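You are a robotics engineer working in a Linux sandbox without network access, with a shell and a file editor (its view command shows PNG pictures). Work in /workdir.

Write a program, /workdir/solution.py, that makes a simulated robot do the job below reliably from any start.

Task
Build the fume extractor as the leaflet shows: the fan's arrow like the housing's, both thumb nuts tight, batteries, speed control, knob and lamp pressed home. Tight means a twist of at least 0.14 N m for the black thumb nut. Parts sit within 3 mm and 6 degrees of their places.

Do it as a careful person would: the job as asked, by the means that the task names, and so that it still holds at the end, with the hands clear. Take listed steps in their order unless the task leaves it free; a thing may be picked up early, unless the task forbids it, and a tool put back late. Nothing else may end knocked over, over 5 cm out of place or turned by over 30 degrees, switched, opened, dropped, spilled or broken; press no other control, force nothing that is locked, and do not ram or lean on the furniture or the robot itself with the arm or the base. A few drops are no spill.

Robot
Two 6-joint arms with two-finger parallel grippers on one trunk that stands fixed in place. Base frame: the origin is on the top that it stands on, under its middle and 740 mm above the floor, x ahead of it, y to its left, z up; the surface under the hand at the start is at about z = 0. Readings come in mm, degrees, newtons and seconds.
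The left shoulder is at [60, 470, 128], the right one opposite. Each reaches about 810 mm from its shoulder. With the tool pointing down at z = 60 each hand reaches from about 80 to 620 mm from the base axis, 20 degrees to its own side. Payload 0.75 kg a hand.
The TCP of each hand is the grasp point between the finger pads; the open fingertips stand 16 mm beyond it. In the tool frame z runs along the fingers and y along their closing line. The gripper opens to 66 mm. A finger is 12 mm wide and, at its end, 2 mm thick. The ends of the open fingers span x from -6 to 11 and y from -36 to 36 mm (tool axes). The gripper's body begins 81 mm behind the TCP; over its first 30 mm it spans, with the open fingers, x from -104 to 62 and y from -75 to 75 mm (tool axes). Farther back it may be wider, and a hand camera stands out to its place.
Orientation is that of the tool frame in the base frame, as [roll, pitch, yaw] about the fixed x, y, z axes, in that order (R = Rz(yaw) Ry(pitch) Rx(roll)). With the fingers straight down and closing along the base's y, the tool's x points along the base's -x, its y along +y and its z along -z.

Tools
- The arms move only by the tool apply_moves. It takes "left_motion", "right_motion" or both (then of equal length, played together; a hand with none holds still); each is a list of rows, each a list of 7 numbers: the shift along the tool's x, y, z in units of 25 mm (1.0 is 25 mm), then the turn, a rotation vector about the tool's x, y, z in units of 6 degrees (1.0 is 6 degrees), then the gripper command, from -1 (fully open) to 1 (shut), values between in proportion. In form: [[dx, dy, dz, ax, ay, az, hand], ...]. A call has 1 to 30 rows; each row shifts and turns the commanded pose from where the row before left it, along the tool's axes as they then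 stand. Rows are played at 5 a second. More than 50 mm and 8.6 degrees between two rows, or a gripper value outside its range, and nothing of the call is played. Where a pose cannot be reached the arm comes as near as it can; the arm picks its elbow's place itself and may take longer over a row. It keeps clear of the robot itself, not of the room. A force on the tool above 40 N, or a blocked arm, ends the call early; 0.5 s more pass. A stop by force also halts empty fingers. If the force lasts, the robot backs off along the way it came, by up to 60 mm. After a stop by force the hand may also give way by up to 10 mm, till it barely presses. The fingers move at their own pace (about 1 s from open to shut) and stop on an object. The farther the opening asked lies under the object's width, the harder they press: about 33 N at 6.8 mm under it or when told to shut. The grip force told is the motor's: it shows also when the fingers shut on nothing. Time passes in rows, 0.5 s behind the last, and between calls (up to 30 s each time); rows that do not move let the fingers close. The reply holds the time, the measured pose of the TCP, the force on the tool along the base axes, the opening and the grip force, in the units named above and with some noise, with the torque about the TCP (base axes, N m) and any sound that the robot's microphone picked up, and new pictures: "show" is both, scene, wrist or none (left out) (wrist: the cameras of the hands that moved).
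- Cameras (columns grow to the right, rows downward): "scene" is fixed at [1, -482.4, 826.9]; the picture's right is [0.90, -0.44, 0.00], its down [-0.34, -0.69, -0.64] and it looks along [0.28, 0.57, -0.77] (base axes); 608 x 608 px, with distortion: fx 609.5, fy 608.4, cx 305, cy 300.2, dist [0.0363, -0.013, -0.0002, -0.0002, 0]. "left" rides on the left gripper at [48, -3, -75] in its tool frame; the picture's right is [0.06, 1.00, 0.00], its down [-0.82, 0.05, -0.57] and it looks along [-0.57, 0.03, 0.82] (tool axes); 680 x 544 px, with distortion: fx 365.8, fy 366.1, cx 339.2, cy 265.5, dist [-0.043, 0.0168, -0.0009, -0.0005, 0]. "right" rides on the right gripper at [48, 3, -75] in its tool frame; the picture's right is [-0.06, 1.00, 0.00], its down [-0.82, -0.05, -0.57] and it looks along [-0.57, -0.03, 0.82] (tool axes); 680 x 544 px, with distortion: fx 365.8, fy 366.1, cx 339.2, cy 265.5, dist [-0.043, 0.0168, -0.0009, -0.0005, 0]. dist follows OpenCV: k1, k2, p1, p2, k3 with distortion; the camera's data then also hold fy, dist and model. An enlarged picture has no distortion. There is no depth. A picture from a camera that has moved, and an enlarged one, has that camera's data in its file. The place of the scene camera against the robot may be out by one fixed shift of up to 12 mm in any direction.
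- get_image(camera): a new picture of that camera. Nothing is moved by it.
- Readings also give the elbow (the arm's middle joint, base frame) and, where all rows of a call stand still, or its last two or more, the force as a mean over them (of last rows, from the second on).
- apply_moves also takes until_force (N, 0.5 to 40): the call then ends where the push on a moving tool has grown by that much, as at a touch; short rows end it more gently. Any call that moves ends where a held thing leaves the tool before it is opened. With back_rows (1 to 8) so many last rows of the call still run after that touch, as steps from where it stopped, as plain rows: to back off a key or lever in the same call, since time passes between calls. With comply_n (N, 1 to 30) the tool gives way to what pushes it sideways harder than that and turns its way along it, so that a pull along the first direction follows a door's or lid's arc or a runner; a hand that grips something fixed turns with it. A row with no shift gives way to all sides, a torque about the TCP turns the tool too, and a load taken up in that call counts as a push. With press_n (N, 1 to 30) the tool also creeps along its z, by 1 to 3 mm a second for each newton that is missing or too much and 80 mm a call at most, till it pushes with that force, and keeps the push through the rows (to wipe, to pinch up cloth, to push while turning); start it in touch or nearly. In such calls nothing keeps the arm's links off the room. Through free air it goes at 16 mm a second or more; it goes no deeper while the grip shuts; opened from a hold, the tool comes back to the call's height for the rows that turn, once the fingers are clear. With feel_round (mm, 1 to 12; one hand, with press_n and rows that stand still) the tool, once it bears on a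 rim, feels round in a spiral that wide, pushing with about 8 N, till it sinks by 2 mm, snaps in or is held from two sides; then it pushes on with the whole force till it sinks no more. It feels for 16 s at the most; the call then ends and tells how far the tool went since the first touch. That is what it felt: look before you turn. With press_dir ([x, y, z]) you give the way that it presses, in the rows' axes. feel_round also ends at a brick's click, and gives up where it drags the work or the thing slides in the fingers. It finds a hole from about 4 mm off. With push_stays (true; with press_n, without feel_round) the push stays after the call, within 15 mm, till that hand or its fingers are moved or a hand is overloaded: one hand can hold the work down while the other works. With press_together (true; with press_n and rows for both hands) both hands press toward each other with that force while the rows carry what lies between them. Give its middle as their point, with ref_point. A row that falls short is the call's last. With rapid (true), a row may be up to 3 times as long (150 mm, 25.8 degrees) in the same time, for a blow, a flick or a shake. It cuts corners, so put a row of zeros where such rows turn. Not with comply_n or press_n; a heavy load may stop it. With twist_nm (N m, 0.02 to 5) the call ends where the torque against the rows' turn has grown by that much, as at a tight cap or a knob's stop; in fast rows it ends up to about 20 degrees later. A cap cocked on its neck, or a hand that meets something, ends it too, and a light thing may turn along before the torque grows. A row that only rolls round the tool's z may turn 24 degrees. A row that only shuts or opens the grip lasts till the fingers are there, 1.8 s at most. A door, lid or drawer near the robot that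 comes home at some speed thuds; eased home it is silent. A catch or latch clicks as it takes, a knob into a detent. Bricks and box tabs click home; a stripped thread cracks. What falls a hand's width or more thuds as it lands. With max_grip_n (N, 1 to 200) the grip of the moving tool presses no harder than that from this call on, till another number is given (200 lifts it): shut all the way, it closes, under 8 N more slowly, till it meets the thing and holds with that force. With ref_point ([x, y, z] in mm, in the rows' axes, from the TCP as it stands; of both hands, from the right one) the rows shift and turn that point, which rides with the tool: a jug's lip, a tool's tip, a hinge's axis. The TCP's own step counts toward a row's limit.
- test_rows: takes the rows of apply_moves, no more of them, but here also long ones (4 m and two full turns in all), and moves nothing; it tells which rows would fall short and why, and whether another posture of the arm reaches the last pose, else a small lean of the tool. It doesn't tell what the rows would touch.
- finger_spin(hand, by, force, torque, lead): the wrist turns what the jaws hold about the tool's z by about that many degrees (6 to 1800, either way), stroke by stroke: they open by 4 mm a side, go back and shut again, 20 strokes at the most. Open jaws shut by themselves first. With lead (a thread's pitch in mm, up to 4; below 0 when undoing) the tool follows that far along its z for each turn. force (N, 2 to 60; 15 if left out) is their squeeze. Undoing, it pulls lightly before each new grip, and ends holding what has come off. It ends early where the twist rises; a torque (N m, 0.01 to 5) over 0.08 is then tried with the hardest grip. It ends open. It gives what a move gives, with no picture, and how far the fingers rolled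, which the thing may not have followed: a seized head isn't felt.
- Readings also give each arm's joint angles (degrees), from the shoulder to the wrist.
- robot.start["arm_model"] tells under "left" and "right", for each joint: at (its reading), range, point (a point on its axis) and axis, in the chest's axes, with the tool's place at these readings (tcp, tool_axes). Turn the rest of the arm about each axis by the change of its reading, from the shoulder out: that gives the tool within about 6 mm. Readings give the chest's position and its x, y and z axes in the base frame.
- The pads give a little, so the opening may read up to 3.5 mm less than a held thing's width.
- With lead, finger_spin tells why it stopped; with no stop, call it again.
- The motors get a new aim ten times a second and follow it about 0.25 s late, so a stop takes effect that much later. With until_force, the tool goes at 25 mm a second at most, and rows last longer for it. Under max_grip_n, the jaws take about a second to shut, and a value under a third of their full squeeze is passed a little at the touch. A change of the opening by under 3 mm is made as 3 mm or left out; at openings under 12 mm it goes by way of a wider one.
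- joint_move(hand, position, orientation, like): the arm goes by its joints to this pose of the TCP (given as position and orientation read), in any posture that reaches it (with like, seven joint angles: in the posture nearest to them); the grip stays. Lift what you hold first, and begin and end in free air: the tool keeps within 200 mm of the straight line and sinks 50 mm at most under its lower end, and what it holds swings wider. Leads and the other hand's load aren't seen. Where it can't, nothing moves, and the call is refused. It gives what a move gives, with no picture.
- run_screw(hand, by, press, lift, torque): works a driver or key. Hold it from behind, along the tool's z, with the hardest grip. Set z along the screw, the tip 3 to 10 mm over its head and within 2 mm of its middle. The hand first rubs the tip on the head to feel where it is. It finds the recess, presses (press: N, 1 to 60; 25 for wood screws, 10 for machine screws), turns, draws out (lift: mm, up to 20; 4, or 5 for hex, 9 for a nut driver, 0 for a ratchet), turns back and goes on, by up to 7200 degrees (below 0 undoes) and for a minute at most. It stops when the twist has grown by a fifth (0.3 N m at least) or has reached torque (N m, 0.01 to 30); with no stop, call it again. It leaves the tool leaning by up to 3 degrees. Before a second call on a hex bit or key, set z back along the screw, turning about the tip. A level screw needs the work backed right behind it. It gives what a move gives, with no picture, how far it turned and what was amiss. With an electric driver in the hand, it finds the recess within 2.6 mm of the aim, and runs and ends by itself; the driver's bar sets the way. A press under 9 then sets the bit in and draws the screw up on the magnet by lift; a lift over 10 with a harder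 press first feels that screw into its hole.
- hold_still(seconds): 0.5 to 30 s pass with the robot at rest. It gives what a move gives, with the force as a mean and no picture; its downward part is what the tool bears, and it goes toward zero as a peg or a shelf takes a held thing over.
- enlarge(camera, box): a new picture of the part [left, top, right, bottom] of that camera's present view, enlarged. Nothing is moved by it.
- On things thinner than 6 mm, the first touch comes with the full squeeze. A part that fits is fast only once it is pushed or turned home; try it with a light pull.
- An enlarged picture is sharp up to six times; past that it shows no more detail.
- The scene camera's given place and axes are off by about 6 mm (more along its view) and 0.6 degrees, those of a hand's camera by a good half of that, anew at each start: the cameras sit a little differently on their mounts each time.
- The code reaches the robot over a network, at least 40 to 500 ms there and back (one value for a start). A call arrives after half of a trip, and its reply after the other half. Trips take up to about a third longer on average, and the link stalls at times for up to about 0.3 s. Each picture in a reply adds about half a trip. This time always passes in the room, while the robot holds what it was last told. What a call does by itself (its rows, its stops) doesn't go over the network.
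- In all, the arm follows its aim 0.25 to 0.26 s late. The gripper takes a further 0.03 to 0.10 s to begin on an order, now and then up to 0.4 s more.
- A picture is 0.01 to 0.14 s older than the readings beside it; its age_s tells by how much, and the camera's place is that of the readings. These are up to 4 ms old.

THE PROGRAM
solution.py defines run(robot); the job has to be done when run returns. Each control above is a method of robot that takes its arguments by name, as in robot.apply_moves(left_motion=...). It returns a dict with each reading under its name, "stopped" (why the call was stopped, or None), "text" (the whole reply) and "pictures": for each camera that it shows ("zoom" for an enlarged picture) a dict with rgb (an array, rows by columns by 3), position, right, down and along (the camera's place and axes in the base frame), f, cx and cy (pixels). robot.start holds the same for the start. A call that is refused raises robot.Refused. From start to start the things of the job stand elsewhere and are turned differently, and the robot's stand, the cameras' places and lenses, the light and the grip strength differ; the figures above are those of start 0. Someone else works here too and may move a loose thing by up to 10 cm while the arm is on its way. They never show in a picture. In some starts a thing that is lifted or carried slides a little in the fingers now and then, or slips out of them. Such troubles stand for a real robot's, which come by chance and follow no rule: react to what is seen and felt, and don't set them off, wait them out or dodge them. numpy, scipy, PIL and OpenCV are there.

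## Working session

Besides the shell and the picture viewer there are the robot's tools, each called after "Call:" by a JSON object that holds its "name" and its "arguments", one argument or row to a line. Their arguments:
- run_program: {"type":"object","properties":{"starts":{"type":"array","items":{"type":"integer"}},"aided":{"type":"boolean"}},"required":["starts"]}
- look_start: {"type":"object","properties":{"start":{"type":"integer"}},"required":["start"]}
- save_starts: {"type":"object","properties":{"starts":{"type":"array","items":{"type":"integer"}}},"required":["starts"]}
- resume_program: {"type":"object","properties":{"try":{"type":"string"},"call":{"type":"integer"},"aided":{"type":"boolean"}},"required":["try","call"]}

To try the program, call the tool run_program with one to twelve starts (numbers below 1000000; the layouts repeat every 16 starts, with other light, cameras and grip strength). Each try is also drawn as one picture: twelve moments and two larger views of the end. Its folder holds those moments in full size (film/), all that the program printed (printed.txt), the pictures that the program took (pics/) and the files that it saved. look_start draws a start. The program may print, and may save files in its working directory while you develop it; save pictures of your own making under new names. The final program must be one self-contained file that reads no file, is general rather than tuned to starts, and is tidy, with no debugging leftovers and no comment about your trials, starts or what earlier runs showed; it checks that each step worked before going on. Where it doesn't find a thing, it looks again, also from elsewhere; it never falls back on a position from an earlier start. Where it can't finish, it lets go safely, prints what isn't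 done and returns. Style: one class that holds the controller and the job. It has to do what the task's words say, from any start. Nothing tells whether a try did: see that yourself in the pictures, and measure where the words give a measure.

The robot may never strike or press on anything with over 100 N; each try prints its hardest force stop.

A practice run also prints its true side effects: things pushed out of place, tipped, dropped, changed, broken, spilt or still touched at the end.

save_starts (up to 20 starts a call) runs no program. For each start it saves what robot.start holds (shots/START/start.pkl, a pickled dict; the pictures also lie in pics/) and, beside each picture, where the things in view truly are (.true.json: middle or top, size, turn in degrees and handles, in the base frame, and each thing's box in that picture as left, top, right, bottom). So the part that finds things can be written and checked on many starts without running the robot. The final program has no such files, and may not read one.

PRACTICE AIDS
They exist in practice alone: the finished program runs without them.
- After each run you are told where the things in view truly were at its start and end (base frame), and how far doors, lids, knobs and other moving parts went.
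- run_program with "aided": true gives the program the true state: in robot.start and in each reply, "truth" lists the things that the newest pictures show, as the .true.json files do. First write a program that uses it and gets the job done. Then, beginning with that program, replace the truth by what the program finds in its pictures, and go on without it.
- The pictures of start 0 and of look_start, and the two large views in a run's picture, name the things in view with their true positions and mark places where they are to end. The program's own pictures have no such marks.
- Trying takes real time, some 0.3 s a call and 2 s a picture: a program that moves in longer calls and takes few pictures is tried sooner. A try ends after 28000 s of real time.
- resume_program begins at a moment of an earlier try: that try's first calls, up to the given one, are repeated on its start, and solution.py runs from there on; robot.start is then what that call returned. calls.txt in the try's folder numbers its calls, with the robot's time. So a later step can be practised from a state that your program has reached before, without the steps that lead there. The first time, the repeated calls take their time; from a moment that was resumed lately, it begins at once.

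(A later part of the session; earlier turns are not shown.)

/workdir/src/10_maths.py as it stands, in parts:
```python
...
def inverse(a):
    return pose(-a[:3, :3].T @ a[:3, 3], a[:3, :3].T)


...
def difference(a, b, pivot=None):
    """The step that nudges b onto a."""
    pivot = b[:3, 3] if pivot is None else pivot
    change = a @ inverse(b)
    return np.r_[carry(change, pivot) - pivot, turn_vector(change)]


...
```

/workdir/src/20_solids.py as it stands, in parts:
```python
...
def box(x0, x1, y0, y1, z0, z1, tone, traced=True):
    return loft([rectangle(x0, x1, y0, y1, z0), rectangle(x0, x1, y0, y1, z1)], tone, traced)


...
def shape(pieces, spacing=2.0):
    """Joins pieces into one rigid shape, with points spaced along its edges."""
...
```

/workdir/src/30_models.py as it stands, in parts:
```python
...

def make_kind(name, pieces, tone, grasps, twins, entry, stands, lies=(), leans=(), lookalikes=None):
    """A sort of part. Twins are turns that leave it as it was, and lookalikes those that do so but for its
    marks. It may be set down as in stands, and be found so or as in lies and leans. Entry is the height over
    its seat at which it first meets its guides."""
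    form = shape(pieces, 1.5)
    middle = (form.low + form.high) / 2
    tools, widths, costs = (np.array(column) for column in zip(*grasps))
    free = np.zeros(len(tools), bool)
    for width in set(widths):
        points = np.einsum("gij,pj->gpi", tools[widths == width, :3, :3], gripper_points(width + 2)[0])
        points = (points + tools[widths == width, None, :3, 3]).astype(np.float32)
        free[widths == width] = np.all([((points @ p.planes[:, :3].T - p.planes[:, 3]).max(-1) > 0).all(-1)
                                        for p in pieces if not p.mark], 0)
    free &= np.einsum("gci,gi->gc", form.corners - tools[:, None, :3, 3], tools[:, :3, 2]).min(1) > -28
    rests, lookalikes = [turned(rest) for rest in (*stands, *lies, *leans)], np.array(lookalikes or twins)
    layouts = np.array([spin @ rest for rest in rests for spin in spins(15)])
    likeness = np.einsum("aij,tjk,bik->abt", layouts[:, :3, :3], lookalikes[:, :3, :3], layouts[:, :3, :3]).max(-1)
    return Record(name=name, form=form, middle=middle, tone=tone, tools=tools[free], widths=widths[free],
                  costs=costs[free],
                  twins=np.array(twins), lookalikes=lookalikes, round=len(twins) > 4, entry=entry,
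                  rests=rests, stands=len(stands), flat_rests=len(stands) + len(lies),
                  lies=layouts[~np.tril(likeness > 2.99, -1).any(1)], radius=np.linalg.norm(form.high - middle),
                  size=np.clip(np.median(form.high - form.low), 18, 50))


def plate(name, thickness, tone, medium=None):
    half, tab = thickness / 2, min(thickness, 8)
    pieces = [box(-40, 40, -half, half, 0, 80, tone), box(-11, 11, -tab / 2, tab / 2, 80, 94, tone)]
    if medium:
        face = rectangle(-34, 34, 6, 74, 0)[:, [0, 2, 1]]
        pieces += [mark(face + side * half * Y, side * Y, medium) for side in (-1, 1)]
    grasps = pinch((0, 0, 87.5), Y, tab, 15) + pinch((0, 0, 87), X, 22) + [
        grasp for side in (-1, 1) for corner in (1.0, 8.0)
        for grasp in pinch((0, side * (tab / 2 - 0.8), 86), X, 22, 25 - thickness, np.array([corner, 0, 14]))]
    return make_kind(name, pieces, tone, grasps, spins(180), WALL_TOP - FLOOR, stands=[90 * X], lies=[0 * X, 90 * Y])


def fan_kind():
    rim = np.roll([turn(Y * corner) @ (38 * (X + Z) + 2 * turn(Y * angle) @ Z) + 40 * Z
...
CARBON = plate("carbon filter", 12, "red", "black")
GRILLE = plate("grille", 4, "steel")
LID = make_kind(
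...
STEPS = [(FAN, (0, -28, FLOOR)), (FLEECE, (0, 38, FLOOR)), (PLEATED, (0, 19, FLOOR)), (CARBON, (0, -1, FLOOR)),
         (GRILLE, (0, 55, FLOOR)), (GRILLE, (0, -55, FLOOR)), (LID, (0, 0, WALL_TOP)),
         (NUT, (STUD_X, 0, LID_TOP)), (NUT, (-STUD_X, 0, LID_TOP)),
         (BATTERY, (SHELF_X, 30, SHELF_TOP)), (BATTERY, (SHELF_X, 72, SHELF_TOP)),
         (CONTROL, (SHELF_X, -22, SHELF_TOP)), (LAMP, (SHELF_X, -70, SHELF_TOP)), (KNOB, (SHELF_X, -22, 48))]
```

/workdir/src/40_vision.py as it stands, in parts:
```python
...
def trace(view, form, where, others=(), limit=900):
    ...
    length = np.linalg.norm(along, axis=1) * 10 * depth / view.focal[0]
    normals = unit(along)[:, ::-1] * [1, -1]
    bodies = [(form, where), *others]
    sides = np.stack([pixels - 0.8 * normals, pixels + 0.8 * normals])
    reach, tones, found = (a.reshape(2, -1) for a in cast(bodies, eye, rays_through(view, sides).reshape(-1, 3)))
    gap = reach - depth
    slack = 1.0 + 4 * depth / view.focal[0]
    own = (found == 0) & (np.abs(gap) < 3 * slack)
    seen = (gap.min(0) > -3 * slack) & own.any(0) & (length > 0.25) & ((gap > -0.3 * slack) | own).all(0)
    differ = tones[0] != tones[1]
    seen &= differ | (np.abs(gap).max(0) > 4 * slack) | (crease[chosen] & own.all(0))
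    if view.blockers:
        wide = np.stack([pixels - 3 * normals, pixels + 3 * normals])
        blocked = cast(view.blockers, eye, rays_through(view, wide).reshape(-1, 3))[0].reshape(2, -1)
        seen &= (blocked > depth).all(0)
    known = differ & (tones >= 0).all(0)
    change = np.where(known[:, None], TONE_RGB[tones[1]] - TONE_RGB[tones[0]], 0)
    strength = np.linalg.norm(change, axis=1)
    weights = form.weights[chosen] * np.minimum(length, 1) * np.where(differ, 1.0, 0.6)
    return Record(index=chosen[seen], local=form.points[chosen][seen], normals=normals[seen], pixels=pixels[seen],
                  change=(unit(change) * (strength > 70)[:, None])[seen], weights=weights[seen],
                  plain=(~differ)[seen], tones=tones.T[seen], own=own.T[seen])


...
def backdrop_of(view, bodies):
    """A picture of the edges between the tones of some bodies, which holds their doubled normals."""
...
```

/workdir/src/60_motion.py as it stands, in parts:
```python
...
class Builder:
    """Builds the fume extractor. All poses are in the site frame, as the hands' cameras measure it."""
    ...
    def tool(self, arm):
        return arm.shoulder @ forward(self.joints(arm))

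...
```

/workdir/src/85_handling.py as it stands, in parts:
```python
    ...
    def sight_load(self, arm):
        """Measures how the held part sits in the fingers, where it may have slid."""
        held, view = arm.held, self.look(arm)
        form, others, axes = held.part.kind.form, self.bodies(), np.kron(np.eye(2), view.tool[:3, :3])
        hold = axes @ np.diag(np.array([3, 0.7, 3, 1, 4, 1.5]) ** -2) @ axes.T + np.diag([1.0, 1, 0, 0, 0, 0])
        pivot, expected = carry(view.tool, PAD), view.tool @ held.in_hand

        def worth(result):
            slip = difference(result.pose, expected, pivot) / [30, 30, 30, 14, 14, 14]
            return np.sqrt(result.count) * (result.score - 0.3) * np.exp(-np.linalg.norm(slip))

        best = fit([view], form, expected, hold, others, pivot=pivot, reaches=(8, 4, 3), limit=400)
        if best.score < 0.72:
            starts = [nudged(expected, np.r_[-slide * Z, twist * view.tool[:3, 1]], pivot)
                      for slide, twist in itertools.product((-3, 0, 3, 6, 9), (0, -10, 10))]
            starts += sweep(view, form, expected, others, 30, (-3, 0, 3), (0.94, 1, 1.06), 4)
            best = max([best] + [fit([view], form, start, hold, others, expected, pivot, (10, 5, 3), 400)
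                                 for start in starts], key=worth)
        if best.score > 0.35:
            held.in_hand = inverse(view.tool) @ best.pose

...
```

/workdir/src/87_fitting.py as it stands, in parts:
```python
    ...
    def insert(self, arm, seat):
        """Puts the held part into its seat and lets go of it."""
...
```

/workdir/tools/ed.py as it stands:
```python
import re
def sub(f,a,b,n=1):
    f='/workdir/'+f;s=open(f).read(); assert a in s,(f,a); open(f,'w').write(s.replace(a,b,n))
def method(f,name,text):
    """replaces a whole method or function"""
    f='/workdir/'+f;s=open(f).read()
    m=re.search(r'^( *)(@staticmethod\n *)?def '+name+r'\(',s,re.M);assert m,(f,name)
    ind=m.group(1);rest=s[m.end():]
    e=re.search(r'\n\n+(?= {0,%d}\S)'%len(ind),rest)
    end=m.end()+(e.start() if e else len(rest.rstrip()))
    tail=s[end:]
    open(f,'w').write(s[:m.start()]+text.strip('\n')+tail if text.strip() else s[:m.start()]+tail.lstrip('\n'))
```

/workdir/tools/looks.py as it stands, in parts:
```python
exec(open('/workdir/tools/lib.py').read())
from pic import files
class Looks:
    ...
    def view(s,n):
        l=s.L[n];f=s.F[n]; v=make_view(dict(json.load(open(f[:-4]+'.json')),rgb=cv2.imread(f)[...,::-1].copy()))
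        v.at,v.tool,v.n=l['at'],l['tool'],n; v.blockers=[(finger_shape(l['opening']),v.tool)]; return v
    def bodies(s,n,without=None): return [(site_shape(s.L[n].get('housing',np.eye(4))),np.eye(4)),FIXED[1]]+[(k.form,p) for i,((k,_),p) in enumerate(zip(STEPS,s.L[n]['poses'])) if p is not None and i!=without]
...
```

View /tmp/b.png

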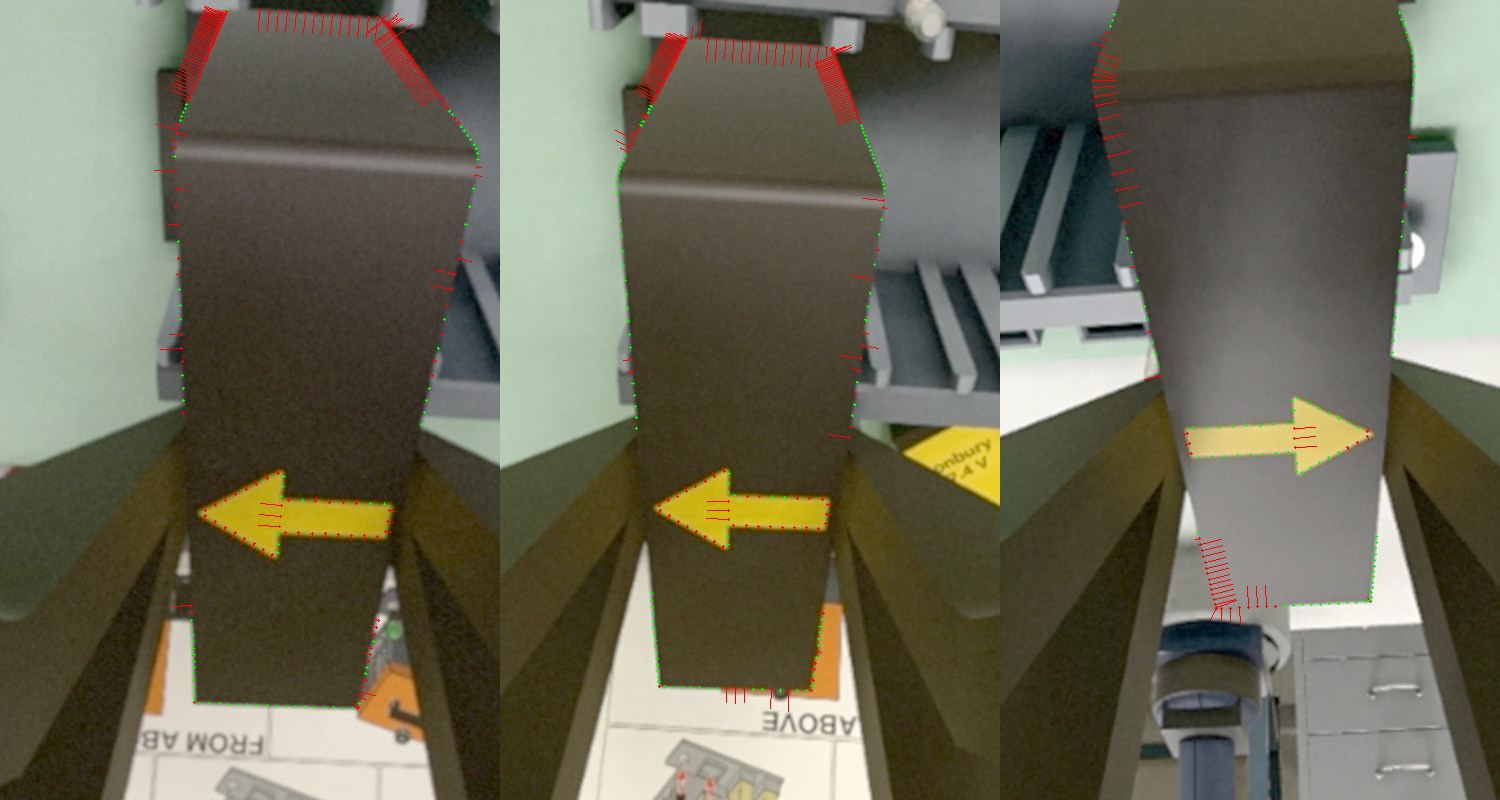

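```bash
cd /workdir && python3 - <<'EOF'
import sys;sys.path.insert(0,'/workdir/tools')
from ed import sub,method
f='src/40_vision.py'
sub(f,'(strength > 70)','(strength > 95)')
f='src/30_models.py'
sub(f,'''def make_kind(name, pieces, tone, grasps, twins, entry, stands, lies=(), leans=(), lookalikes=None):''','''def make_kind(name, pieces, tone, grasps, twins, entry, stands, lies=(), leans=(), lookalikes=None, detail=None):''')
sub(f,'''    its seat at which it first meets its guides."""''','''    its seat at which it first meets its guides. Detail is a finer shape to check its pose with."""''')
sub(f,'''    return Record(name=name, form=form, middle=middle, tone=tone, tools=tools[free], widths=widths[free],
                  costs=costs[free],
''','''    return Record(name=name, form=form, detail=detail and shape(detail, 1.5), middle=middle, tone=tone,
                  tools=tools[free], widths=widths[free], costs=costs[free],
''')
sub(f,'''def plate(name, thickness, tone, medium=None):''','''def plate(name, thickness, tone, medium=None, bars=None):''')
sub(f,'''stands=[90 * X], lies=[0 * X, 90 * Y])


def fan_kind''','''stands=[90 * X], lies=[0 * X, 90 * Y],
                     detail=bars and bars + pieces[1:])


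def grille_bars():
    return [*[box(side * 34, side * 40, -2, 2, 0, 80, "steel") for side in (-1, 1)],
            *[box(-34, 34, -2, 2, z, z + 6, "steel") for z in (0, 74)],
            *[box(x - 1, x + 1, -1.4, 1.4, 6, 74, "steel") for x in (-12, 12)],
            *[box(-34, 34, -1.05, 1.05, z - 1.15, z + 1.15, "steel") for z in range(13, 68, 9)]]


def fan_kind''')
sub(f,'GRILLE = plate("grille", 4, "steel")','GRILLE = plate("grille", 4, "steel", bars=grille_bars())')
EOF
cat > tools/loadtest.py <<'EOF'
# replays sight_load on recorded in-hand views: python3 tools/loadtest.py KINDS(prefixes, comma) RUNS...
exec(open('/workdir/tools/looks.py').read())
if os.environ.get('PATCH'): exec(open(os.environ['PATCH']).read())
def again(K,n,h):
    l=K.L[n];i=l['held'][0];v=K.view(n);b=Builder.__new__(Builder);b.look=lambda arm:v;b.bodies=lambda:K.bodies(n,i)
    arm=Record(held=Record(part=Record(kind=STEPS[i][0]),in_hand=h,width=l['opening']));got=[]
    global fit
    f0=fit
    def spy(*a,**k): got.append(f0(*a,**k));return got[-1]
    fit=spy
    try: b.sight_load(arm)
    finally: fit=f0
    r=min(got,key=lambda r:np.abs(inverse(v.tool)@r.pose-arm.held.in_hand).sum())
    return arm.held.in_hand,r,v
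if __name__=='__main__':
  S={}
  for run in [r for r in sorted(os.listdir('/workdir/runs')) if r.startswith(tuple(sys.argv[2:])) and os.path.exists(f'/workdir/runs/{r}/looks.pkl')]:
    K=Looks(run);h=None
    for n,l in sorted(K.L.items()):
        if not(l['held'] and 'sight_load' in l['stack']): continue
        kind=STEPS[l['held'][0]][0]
        if not kind.name.startswith(tuple(sys.argv[1].split(','))): continue
        first='bring' in l['stack']
        if first: h=l['held'][1];cnt=0
        if h is None: continue
        t=time.time();new,r,v=again(K,n,h);t=time.time()-t;cnt+=1
        d=(v.tool@new)[:3,3]-(v.tool@h)[:3,3];rot=difference(v.tool@new,v.tool@h)[3:]
        if kind.round: rot=rot-(rot@(v.tool@new)[:3,2])*(v.tool@new)[:3,2]
        S.setdefault((kind.name,min(cnt,3)),[]).append([r.score,np.linalg.norm(d[:2]),abs(d[2]),np.linalg.norm(rot),t])
        if os.environ.get('V') and (cnt==2 and np.linalg.norm(d)>1.2 or np.linalg.norm(d)>3 or r.score<.6): print(run,n,kind.name,cnt,'%.2f %.0f'%(r.score,r.count),d,rot)
        h=new
  for k,a in sorted(S.items()):
    a=np.array(a)
    if k[1]<3: print('%-16s %d n=%3d score mean %.2f min %.2f | xy med %.2f p90 %.2f max %.2f | z med %.2f p90 %.2f | rot med %.2f p90 %.2f | t %.2f'%(*k,len(a),a[:,0].mean(),a[:,0].min(),*np.percentile(a[:,1],[50,90,100]),*np.percentile(a[:,2],[50,90]),*np.percentile(a[:,3],[50,90]),a[:,4].mean()))
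EOF
mv src src_new && cp -r keep/src022 src && time python3 tools/loadtest.py f,p,c,g,l,t,b,s,k 017 018 020 > /tmp/old.txt; rm -rf src && mv src_new src; cat /tmp/old.txt
```

```text
battery          1 n= 72 score mean 0.89 min 0.78 | xy med 0.70 p90 1.54 max 4.51 | z med 0.50 p90 1.96 | rot med 0.70 p90 1.46 | t 0.12
battery          2 n= 33 score mean 0.86 min 0.75 | xy med 0.09 p90 0.25 max 0.67 | z med 0.05 p90 0.15 | rot med 0.11 p90 0.28 | t 0.09
carbon filter    1 n= 18 score mean 0.75 min 0.72 | xy med 0.93 p90 1.61 max 1.75 | z med 0.21 p90 0.45 | rot med 0.42 p90 0.82 | t 0.14
carbon filter    2 n= 18 score mean 0.75 min 0.71 | xy med 0.06 p90 0.14 max 0.17 | z med 0.04 p90 0.10 | rot med 0.06 p90 0.14 | t 0.15
fan              1 n= 21 score mean 0.66 min 0.53 | xy med 0.78 p90 1.91 max 2.91 | z med 0.80 p90 1.60 | rot med 0.55 p90 1.42 | t 0.72
fan              2 n= 18 score mean 0.64 min 0.47 | xy med 0.18 p90 0.84 max 3.32 | z med 0.07 p90 0.40 | rot med 0.12 p90 0.53 | t 0.75
fleece filter    1 n= 18 score mean 0.88 min 0.85 | xy med 0.73 p90 1.42 max 1.78 | z med 0.88 p90 1.30 | rot med 0.41 p90 0.58 | t 0.13
fleece filter    2 n= 18 score mean 0.89 min 0.86 | xy med 0.05 p90 0.10 max 0.11 | z med 0.04 p90 0.11 | rot med 0.05 p90 0.08 | t 0.07
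grille           1 n= 36 score mean 0.83 min 0.60 | xy med 0.57 p90 1.21 max 3.55 | z med 0.61 p90 3.22 | rot med 0.43 p90 1.57 | t 0.29
grille           2 n= 36 score mean 0.82 min 0.61 | xy med 0.05 p90 0.14 max 2.19 | z med 0.05 p90 0.18 | rot med 0.05 p90 0.14 | t 0.09
knob             1 n= 18 score mean 0.85 min 0.76 | xy med 0.62 p90 1.12 max 1.34 | z med 1.01 p90 2.41 | rot med 0.61 p90 1.65 | t 0.08
knob             2 n= 16 score mean 0.83 min 0.72 | xy med 0.08 p90 0.27 max 0.75 | z med 0.04 p90 0.69 | rot med 0.29 p90 0.54 | t 0.12
lamp             1 n= 21 score mean 0.69 min 0.61 | xy med 0.75 p90 1.26 max 1.94 | z med 0.40 p90 0.90 | rot med 0.70 p90 1.27 | t 0.63
lamp             2 n= 17 score mean 0.70 min 0.62 | xy med 0.18 p90 0.39 max 0.50 | z med 0.07 p90 0.23 | rot med 0.27 p90 0.77 | t 0.63
lid              1 n= 18 score mean 0.72 min 0.67 | xy med 0.37 p90 0.76 max 2.28 | z med 0.90 p90 2.65 | rot med 0.26 p90 0.54 | t 0.98
lid              2 n= 18 score mean 0.72 min 0.69 | xy med 0.02 p90 0.10 max 0.16 | z med 0.01 p90 0.05 | rot med 0.06 p90 0.14 | t 0.63
pleated filter   1 n= 18 score mean 0.82 min 0.75 | xy med 0.58 p90 1.01 max 1.24 | z med 0.17 p90 0.70 | rot med 0.37 p90 0.54 | t 0.09
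pleated filter   2 n= 18 score mean 0.76 min 0.71 | xy med 0.03 p90 0.08 max 0.12 | z med 0.06 p90 0.18 | rot med 0.04 p90 0.11 | t 0.34
speed control    1 n= 29 score mean 0.80 min 0.46 | xy med 0.44 p90 0.87 max 5.83 | z med 0.55 p90 1.36 | rot med 0.37 p90 0.97 | t 0.28
speed control    2 n= 18 score mean 0.84 min 0.66 | xy med 0.07 p90 0.31 max 0.41 | z med 0.05 p90 0.38 | rot med 0.12 p90 0.26 | t 0.22
thumb nut        1 n= 38 score mean 0.79 min 0.61 | xy med 0.29 p90 0.71 max 1.40 | z med 0.50 p90 1.30 | rot med 0.72 p90 1.21 | t 0.09
thumb nut        2 n= 37 score mean 0.80 min 0.73 | xy med 0.11 p90 0.23 max 0.47 | z med 0.20 p90 0.38 | rot med 0.21 p90 0.65 | t 0.07
real	3m10.112s
user	5m46.402s
sys	0m2.093s
```

```bash
cd /workdir && python3 - <<'EOF'
import sys;sys.path.insert(0,'/workdir/tools')
from ed import sub,method
f='src/85_handling.py'
sub(f,'''        form, others, axes = held.part.kind.form, self.bodies(), np.kron(np.eye(2), view.tool[:3, :3])
''','''        form, others = held.part.kind.detail or held.part.kind.form, self.bodies()
        view.backdrop, axes = backdrop_of(view, others), np.kron(np.eye(2), view.tool[:3, :3])
''')
EOF
cat > /tmp/p1.py <<'EOF'
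exec(open('/workdir/src/40_vision.py').read().replace('length > 0.25','length > 0.1'))
EOF
(OMP_NUM_THREADS=1 V=1 python3 tools/loadtest.py f,p,c,g,l,t,b,s,k 017 018 020 > /tmp/new.txt &  OMP_NUM_THREADS=1 PATCH=/tmp/p1.py python3 tools/loadtest.py f,p,c,g,l,t,b,s,k 017 018 020 > /tmp/new1.txt; wait); cat /tmp/new.txt; echo; cat /tmp/new1.txt
```

```text
017_start1 166 carbon filter 1 0.71 292 [-0.09 -0.42 -7.08] [ 0.01  0.12 -0.05]
017_start1 215 grille 1 0.88 355 [ 0.03  0.51 -5.92] [ 0.51 -0.02  0.  ]
017_start10 262 lid 1 0.72 220 [-0.18 -2.1   2.53] [-0.89  0.29  0.19]
017_start4 516 battery 1 0.92 113 [-3.77  2.48 -0.03] [ 2.21  3.19 -0.09]
017_start4 645 speed control 1 0.46 65 [-1.6  -0.13  1.33] [0.01 0.65 0.27]
017_start6 50 fan 1 0.87 135 [-0.82  0.08 -3.98] [ 0.25  1.   -0.55]
017_start9 184 grille 2 0.80 239 [-1.    0.3  -8.42] [ 2.82  0.76 -0.08]
017_start9 238 lid 1 0.70 215 [ 0.25 -0.34 -3.08] [-0.71 -0.06 -0.3 ]
017_start9 768 knob 1 0.87 76 [0.68 0.02 3.11] [-0.11 -0.59 -0.01]
018_start16 101 fleece filter 1 0.88 153 [-0.07  0.67 -6.18] [0.19 0.05 0.38]
018_start16 181 grille 1 0.73 164 [ 0.15  0.38 -6.66] [ 0.07 -0.04  0.27]
018_start16 770 lamp 3 0.72 73 [-2.56 -1.97  0.32] [-2.38  3.08  0.01]
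018_start16 849 lamp 1 0.62 93 [-1.21  0.37 -7.67] [-1.37 -2.34  0.26]
018_start21 184 grille 1 0.84 366 [-0.93  1.29 -4.39] [ 1.05  0.68 -0.06]
018_start21 212 lid 1 0.71 226 [ 0.07 -0.1  -4.3 ] [ 0.05 -0.07 -0.06]
018_start21 512 battery 1 0.88 106 [-1.77 -0.06 -5.02] [-0.12  0.31  0.1 ]
018_start21 604 speed control 1 0.62 19 [-5.83  0.06 -5.16] [0.02 5.07 0.01]
018_start21 606 speed control 2 0.69 18 [ 0.07 -0.05 -1.54] [-0.07  0.    0.11]
018_start27 448 battery 1 0.90 103 [0.04 0.74 3.41] [ 0.78 -0.05 -0.32]
020_start28 137 fan 1 0.84 72 [ 3.25  0.25 -1.1 ] [-0.1  -0.92 -0.94]
020_start28 309 grille 1 0.89 366 [ 0.03  0.19 -7.34] [0.03 0.06 0.09]
020_start28 846 speed control 1 0.53 64 [ 0.31 -0.13 -0.05] [-0.05 -0.17  0.05]
020_start29 581 speed control 1 0.57 59 [ 0.74 -0.17  0.76] [-0.01 -0.59 -0.09]
020_start30 751 knob 1 0.75 91 [-1.14 -0.14  2.85] [-0.19  0.65  0.  ]
020_start39 766 lamp 3 0.60 87 [-0.1  -0.13  0.21] [-0.38 -0.15 -0.01]
020_start39 772 lamp 5 0.58 81 [-0.08  0.09 -0.11] [0.14 0.26 0.  ]
battery          1 n= 72 score mean 0.90 min 0.76 | xy med 0.69 p90 1.53 max 4.51 | z med 0.50 p90 1.70 | rot med 0.70 p90 1.49 | t 0.28
battery          2 n= 33 score mean 0.88 min 0.76 | xy med 0.06 p90 0.22 max 0.39 | z med 0.03 p90 0.13 | rot med 0.11 p90 0.27 | t 0.34
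carbon filter    1 n= 18 score mean 0.73 min 0.67 | xy med 0.93 p90 1.61 max 1.74 | z med 0.22 p90 0.45 | rot med 0.42 p90 0.80 | t 0.73
carbon filter    2 n= 18 score mean 0.74 min 0.71 | xy med 0.06 p90 0.11 max 0.12 | z med 0.04 p90 0.07 | rot med 0.05 p90 0.13 | t 0.50
fan              1 n= 21 score mean 0.86 min 0.74 | xy med 1.27 p90 2.25 max 3.26 | z med 1.10 p90 1.62 | rot med 1.12 p90 1.81 | t 0.19
fan              2 n= 18 score mean 0.84 min 0.74 | xy med 0.18 p90 0.36 max 0.79 | z med 0.05 p90 0.16 | rot med 0.13 p90 0.34 | t 0.20
fleece filter    1 n= 18 score mean 0.88 min 0.82 | xy med 0.73 p90 1.43 max 1.78 | z med 0.90 p90 1.34 | rot med 0.41 p90 0.59 | t 0.34
fleece filter    2 n= 18 score mean 0.89 min 0.87 | xy med 0.04 p90 0.10 max 0.11 | z med 0.05 p90 0.12 | rot med 0.05 p90 0.08 | t 0.29
grille           1 n= 36 score mean 0.80 min 0.62 | xy med 0.54 p90 1.26 max 1.67 | z med 0.59 p90 2.96 | rot med 0.40 p90 1.73 | t 0.83
grille           2 n= 36 score mean 0.80 min 0.68 | xy med 0.03 p90 0.11 max 1.04 | z med 0.05 p90 0.23 | rot med 0.05 p90 0.16 | t 0.52
knob             1 n= 18 score mean 0.84 min 0.72 | xy med 0.61 p90 1.20 max 1.52 | z med 1.11 p90 2.41 | rot med 0.61 p90 1.36 | t 0.33
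knob             2 n= 16 score mean 0.83 min 0.72 | xy med 0.08 p90 0.37 max 0.66 | z med 0.05 p90 0.31 | rot med 0.19 p90 0.52 | t 0.35
lamp             1 n= 21 score mean 0.69 min 0.62 | xy med 0.78 p90 1.28 max 1.72 | z med 0.40 p90 0.90 | rot med 0.67 p90 1.27 | t 0.77
lamp             2 n= 17 score mean 0.69 min 0.62 | xy med 0.17 p90 0.39 max 0.48 | z med 0.08 p90 0.23 | rot med 0.27 p90 0.70 | t 0.84
lid              1 n= 18 score mean 0.70 min 0.66 | xy med 0.37 p90 0.69 max 2.10 | z med 0.90 p90 2.70 | rot med 0.28 p90 0.54 | t 1.31
lid              2 n= 18 score mean 0.70 min 0.64 | xy med 0.06 p90 0.15 max 0.23 | z med 0.02 p90 0.10 | rot med 0.09 p90 0.23 | t 1.57
pleated filter   1 n= 18 score mean 0.81 min 0.75 | xy med 0.58 p90 1.01 max 1.24 | z med 0.17 p90 0.74 | rot med 0.37 p90 0.54 | t 0.32
pleated filter   2 n= 18 score mean 0.75 min 0.70 | xy med 0.04 p90 0.08 max 0.12 | z med 0.10 p90 0.22 | rot med 0.04 p90 0.14 | t 0.66
speed control    1 n= 29 score mean 0.80 min 0.46 | xy med 0.44 p90 0.87 max 5.83 | z med 0.55 p90 1.36 | rot med 0.37 p90 0.97 | t 0.34
speed control    2 n= 18 score mean 0.83 min 0.66 | xy med 0.07 p90 0.36 max 0.65 | z med 0.05 p90 0.41 | rot med 0.12 p90 0.41 | t 0.39
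thumb nut        1 n= 38 score mean 0.79 min 0.62 | xy med 0.29 p90 0.71 max 1.40 | z med 0.46 p90 1.29 | rot med 0.72 p90 1.24 | t 0.34
thumb nut        2 n= 37 score mean 0.80 min 0.72 | xy med 0.12 p90 0.20 max 0.47 | z med 0.18 p90 0.35 | rot med 0.24 p90 0.51 | t 0.33

battery          1 n= 72 score mean 0.90 min 0.74 | xy med 0.67 p90 1.42 max 2.95 | z med 0.50 p90 1.70 | rot med 0.69 p90 1.46 | t 0.28
battery          2 n= 33 score mean 0.88 min 0.74 | xy med 0.07 p90 0.25 max 0.39 | z med 0.03 p90 0.13 | rot med 0.11 p90 0.27 | t 0.35
carbon filter    1 n= 18 score mean 0.73 min 0.67 | xy med 0.93 p90 1.61 max 1.74 | z med 0.22 p90 0.45 | rot med 0.42 p90 0.80 | t 0.73
carbon filter    2 n= 18 score mean 0.74 min 0.71 | xy med 0.06 p90 0.11 max 0.12 | z med 0.04 p90 0.07 | rot med 0.05 p90 0.13 | t 0.47
fan              1 n= 21 score mean 0.86 min 0.76 | xy med 1.40 p90 2.25 max 3.23 | z med 1.10 p90 1.72 | rot med 1.13 p90 1.81 | t 0.18
fan              2 n= 18 score mean 0.85 min 0.75 | xy med 0.07 p90 0.24 max 0.30 | z med 0.03 p90 0.08 | rot med 0.07 p90 0.16 | t 0.19
fleece filter    1 n= 18 score mean 0.88 min 0.82 | xy med 0.73 p90 1.43 max 1.78 | z med 0.90 p90 1.34 | rot med 0.41 p90 0.59 | t 0.37
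fleece filter    2 n= 18 score mean 0.89 min 0.87 | xy med 0.04 p90 0.10 max 0.11 | z med 0.05 p90 0.12 | rot med 0.05 p90 0.08 | t 0.29
grille           1 n= 36 score mean 0.80 min 0.62 | xy med 0.54 p90 1.26 max 1.67 | z med 0.59 p90 2.96 | rot med 0.40 p90 1.73 | t 0.91
grille           2 n= 36 score mean 0.80 min 0.68 | xy med 0.04 p90 0.11 max 1.04 | z med 0.05 p90 0.23 | rot med 0.05 p90 0.16 | t 0.63
knob             1 n= 18 score mean 0.84 min 0.71 | xy med 0.61 p90 1.21 max 1.52 | z med 1.11 p90 2.41 | rot med 0.61 p90 1.36 | t 0.33
knob             2 n= 16 score mean 0.83 min 0.73 | xy med 0.08 p90 0.37 max 0.66 | z med 0.05 p90 0.29 | rot med 0.19 p90 0.52 | t 0.32
lamp             1 n= 21 score mean 0.69 min 0.62 | xy med 0.78 p90 1.28 max 1.70 | z med 0.40 p90 0.90 | rot med 0.67 p90 1.26 | t 0.72
lamp             2 n= 17 score mean 0.69 min 0.62 | xy med 0.18 p90 0.38 max 0.52 | z med 0.07 p90 0.22 | rot med 0.26 p90 0.71 | t 0.71
lid              1 n= 18 score mean 0.70 min 0.66 | xy med 0.40 p90 0.69 max 2.07 | z med 0.92 p90 2.71 | rot med 0.30 p90 0.54 | t 1.56
lid              2 n= 18 score mean 0.70 min 0.64 | xy med 0.04 p90 0.10 max 0.23 | z med 0.02 p90 0.07 | rot med 0.07 p90 0.13 | t 1.67
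pleated filter   1 n= 18 score mean 0.81 min 0.75 | xy med 0.58 p90 1.01 max 1.24 | z med 0.17 p90 0.74 | rot med 0.37 p90 0.54 | t 0.32
pleated filter   2 n= 18 score mean 0.75 min 0.70 | xy med 0.04 p90 0.08 max 0.12 | z med 0.10 p90 0.22 | rot med 0.04 p90 0.14 | t 0.62
speed control    1 n= 29 score mean 0.79 min 0.45 | xy med 0.44 p90 0.87 max 5.83 | z med 0.55 p90 1.35 | rot med 0.37 p90 0.97 | t 0.36
speed control    2 n= 18 score mean 0.83 min 0.66 | xy med 0.07 p90 0.36 max 0.59 | z med 0.05 p90 0.40 | rot med 0.12 p90 0.41 | t 0.38
thumb nut        1 n= 38 score mean 0.79 min 0.62 | xy med 0.29 p90 0.71 max 1.40 | z med 0.46 p90 1.29 | rot med 0.72 p90 1.24 | t 0.34
thumb nut        2 n= 37 score mean 0.80 min 0.72 | xy med 0.12 p90 0.20 max 0.47 | z med 0.18 p90 0.35 | rot med 0.24 p90 0.51 | t 0.34
```

```bash
cd /workdir && ls && wc -l src/*.py
```

```text
dev
keep
pics
runs
shots
solution.py
src
start0
tools
    79 src/10_maths.py
   129 src/20_solids.py
   225 src/30_models.py
   237 src/40_vision.py
   273 src/45_finding.py
   140 src/50_arm.py
    49 src/55_room.py
   240 src/60_motion.py
   154 src/70_looking.py
    91 src/75_inventory.py
   104 src/80_planning.py
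   131 src/85_handling.py
   104 src/86_sliding.py
   154 src/87_fitting.py
   135 src/90_job.py
     4 src/99_end.py
  2249 total
```

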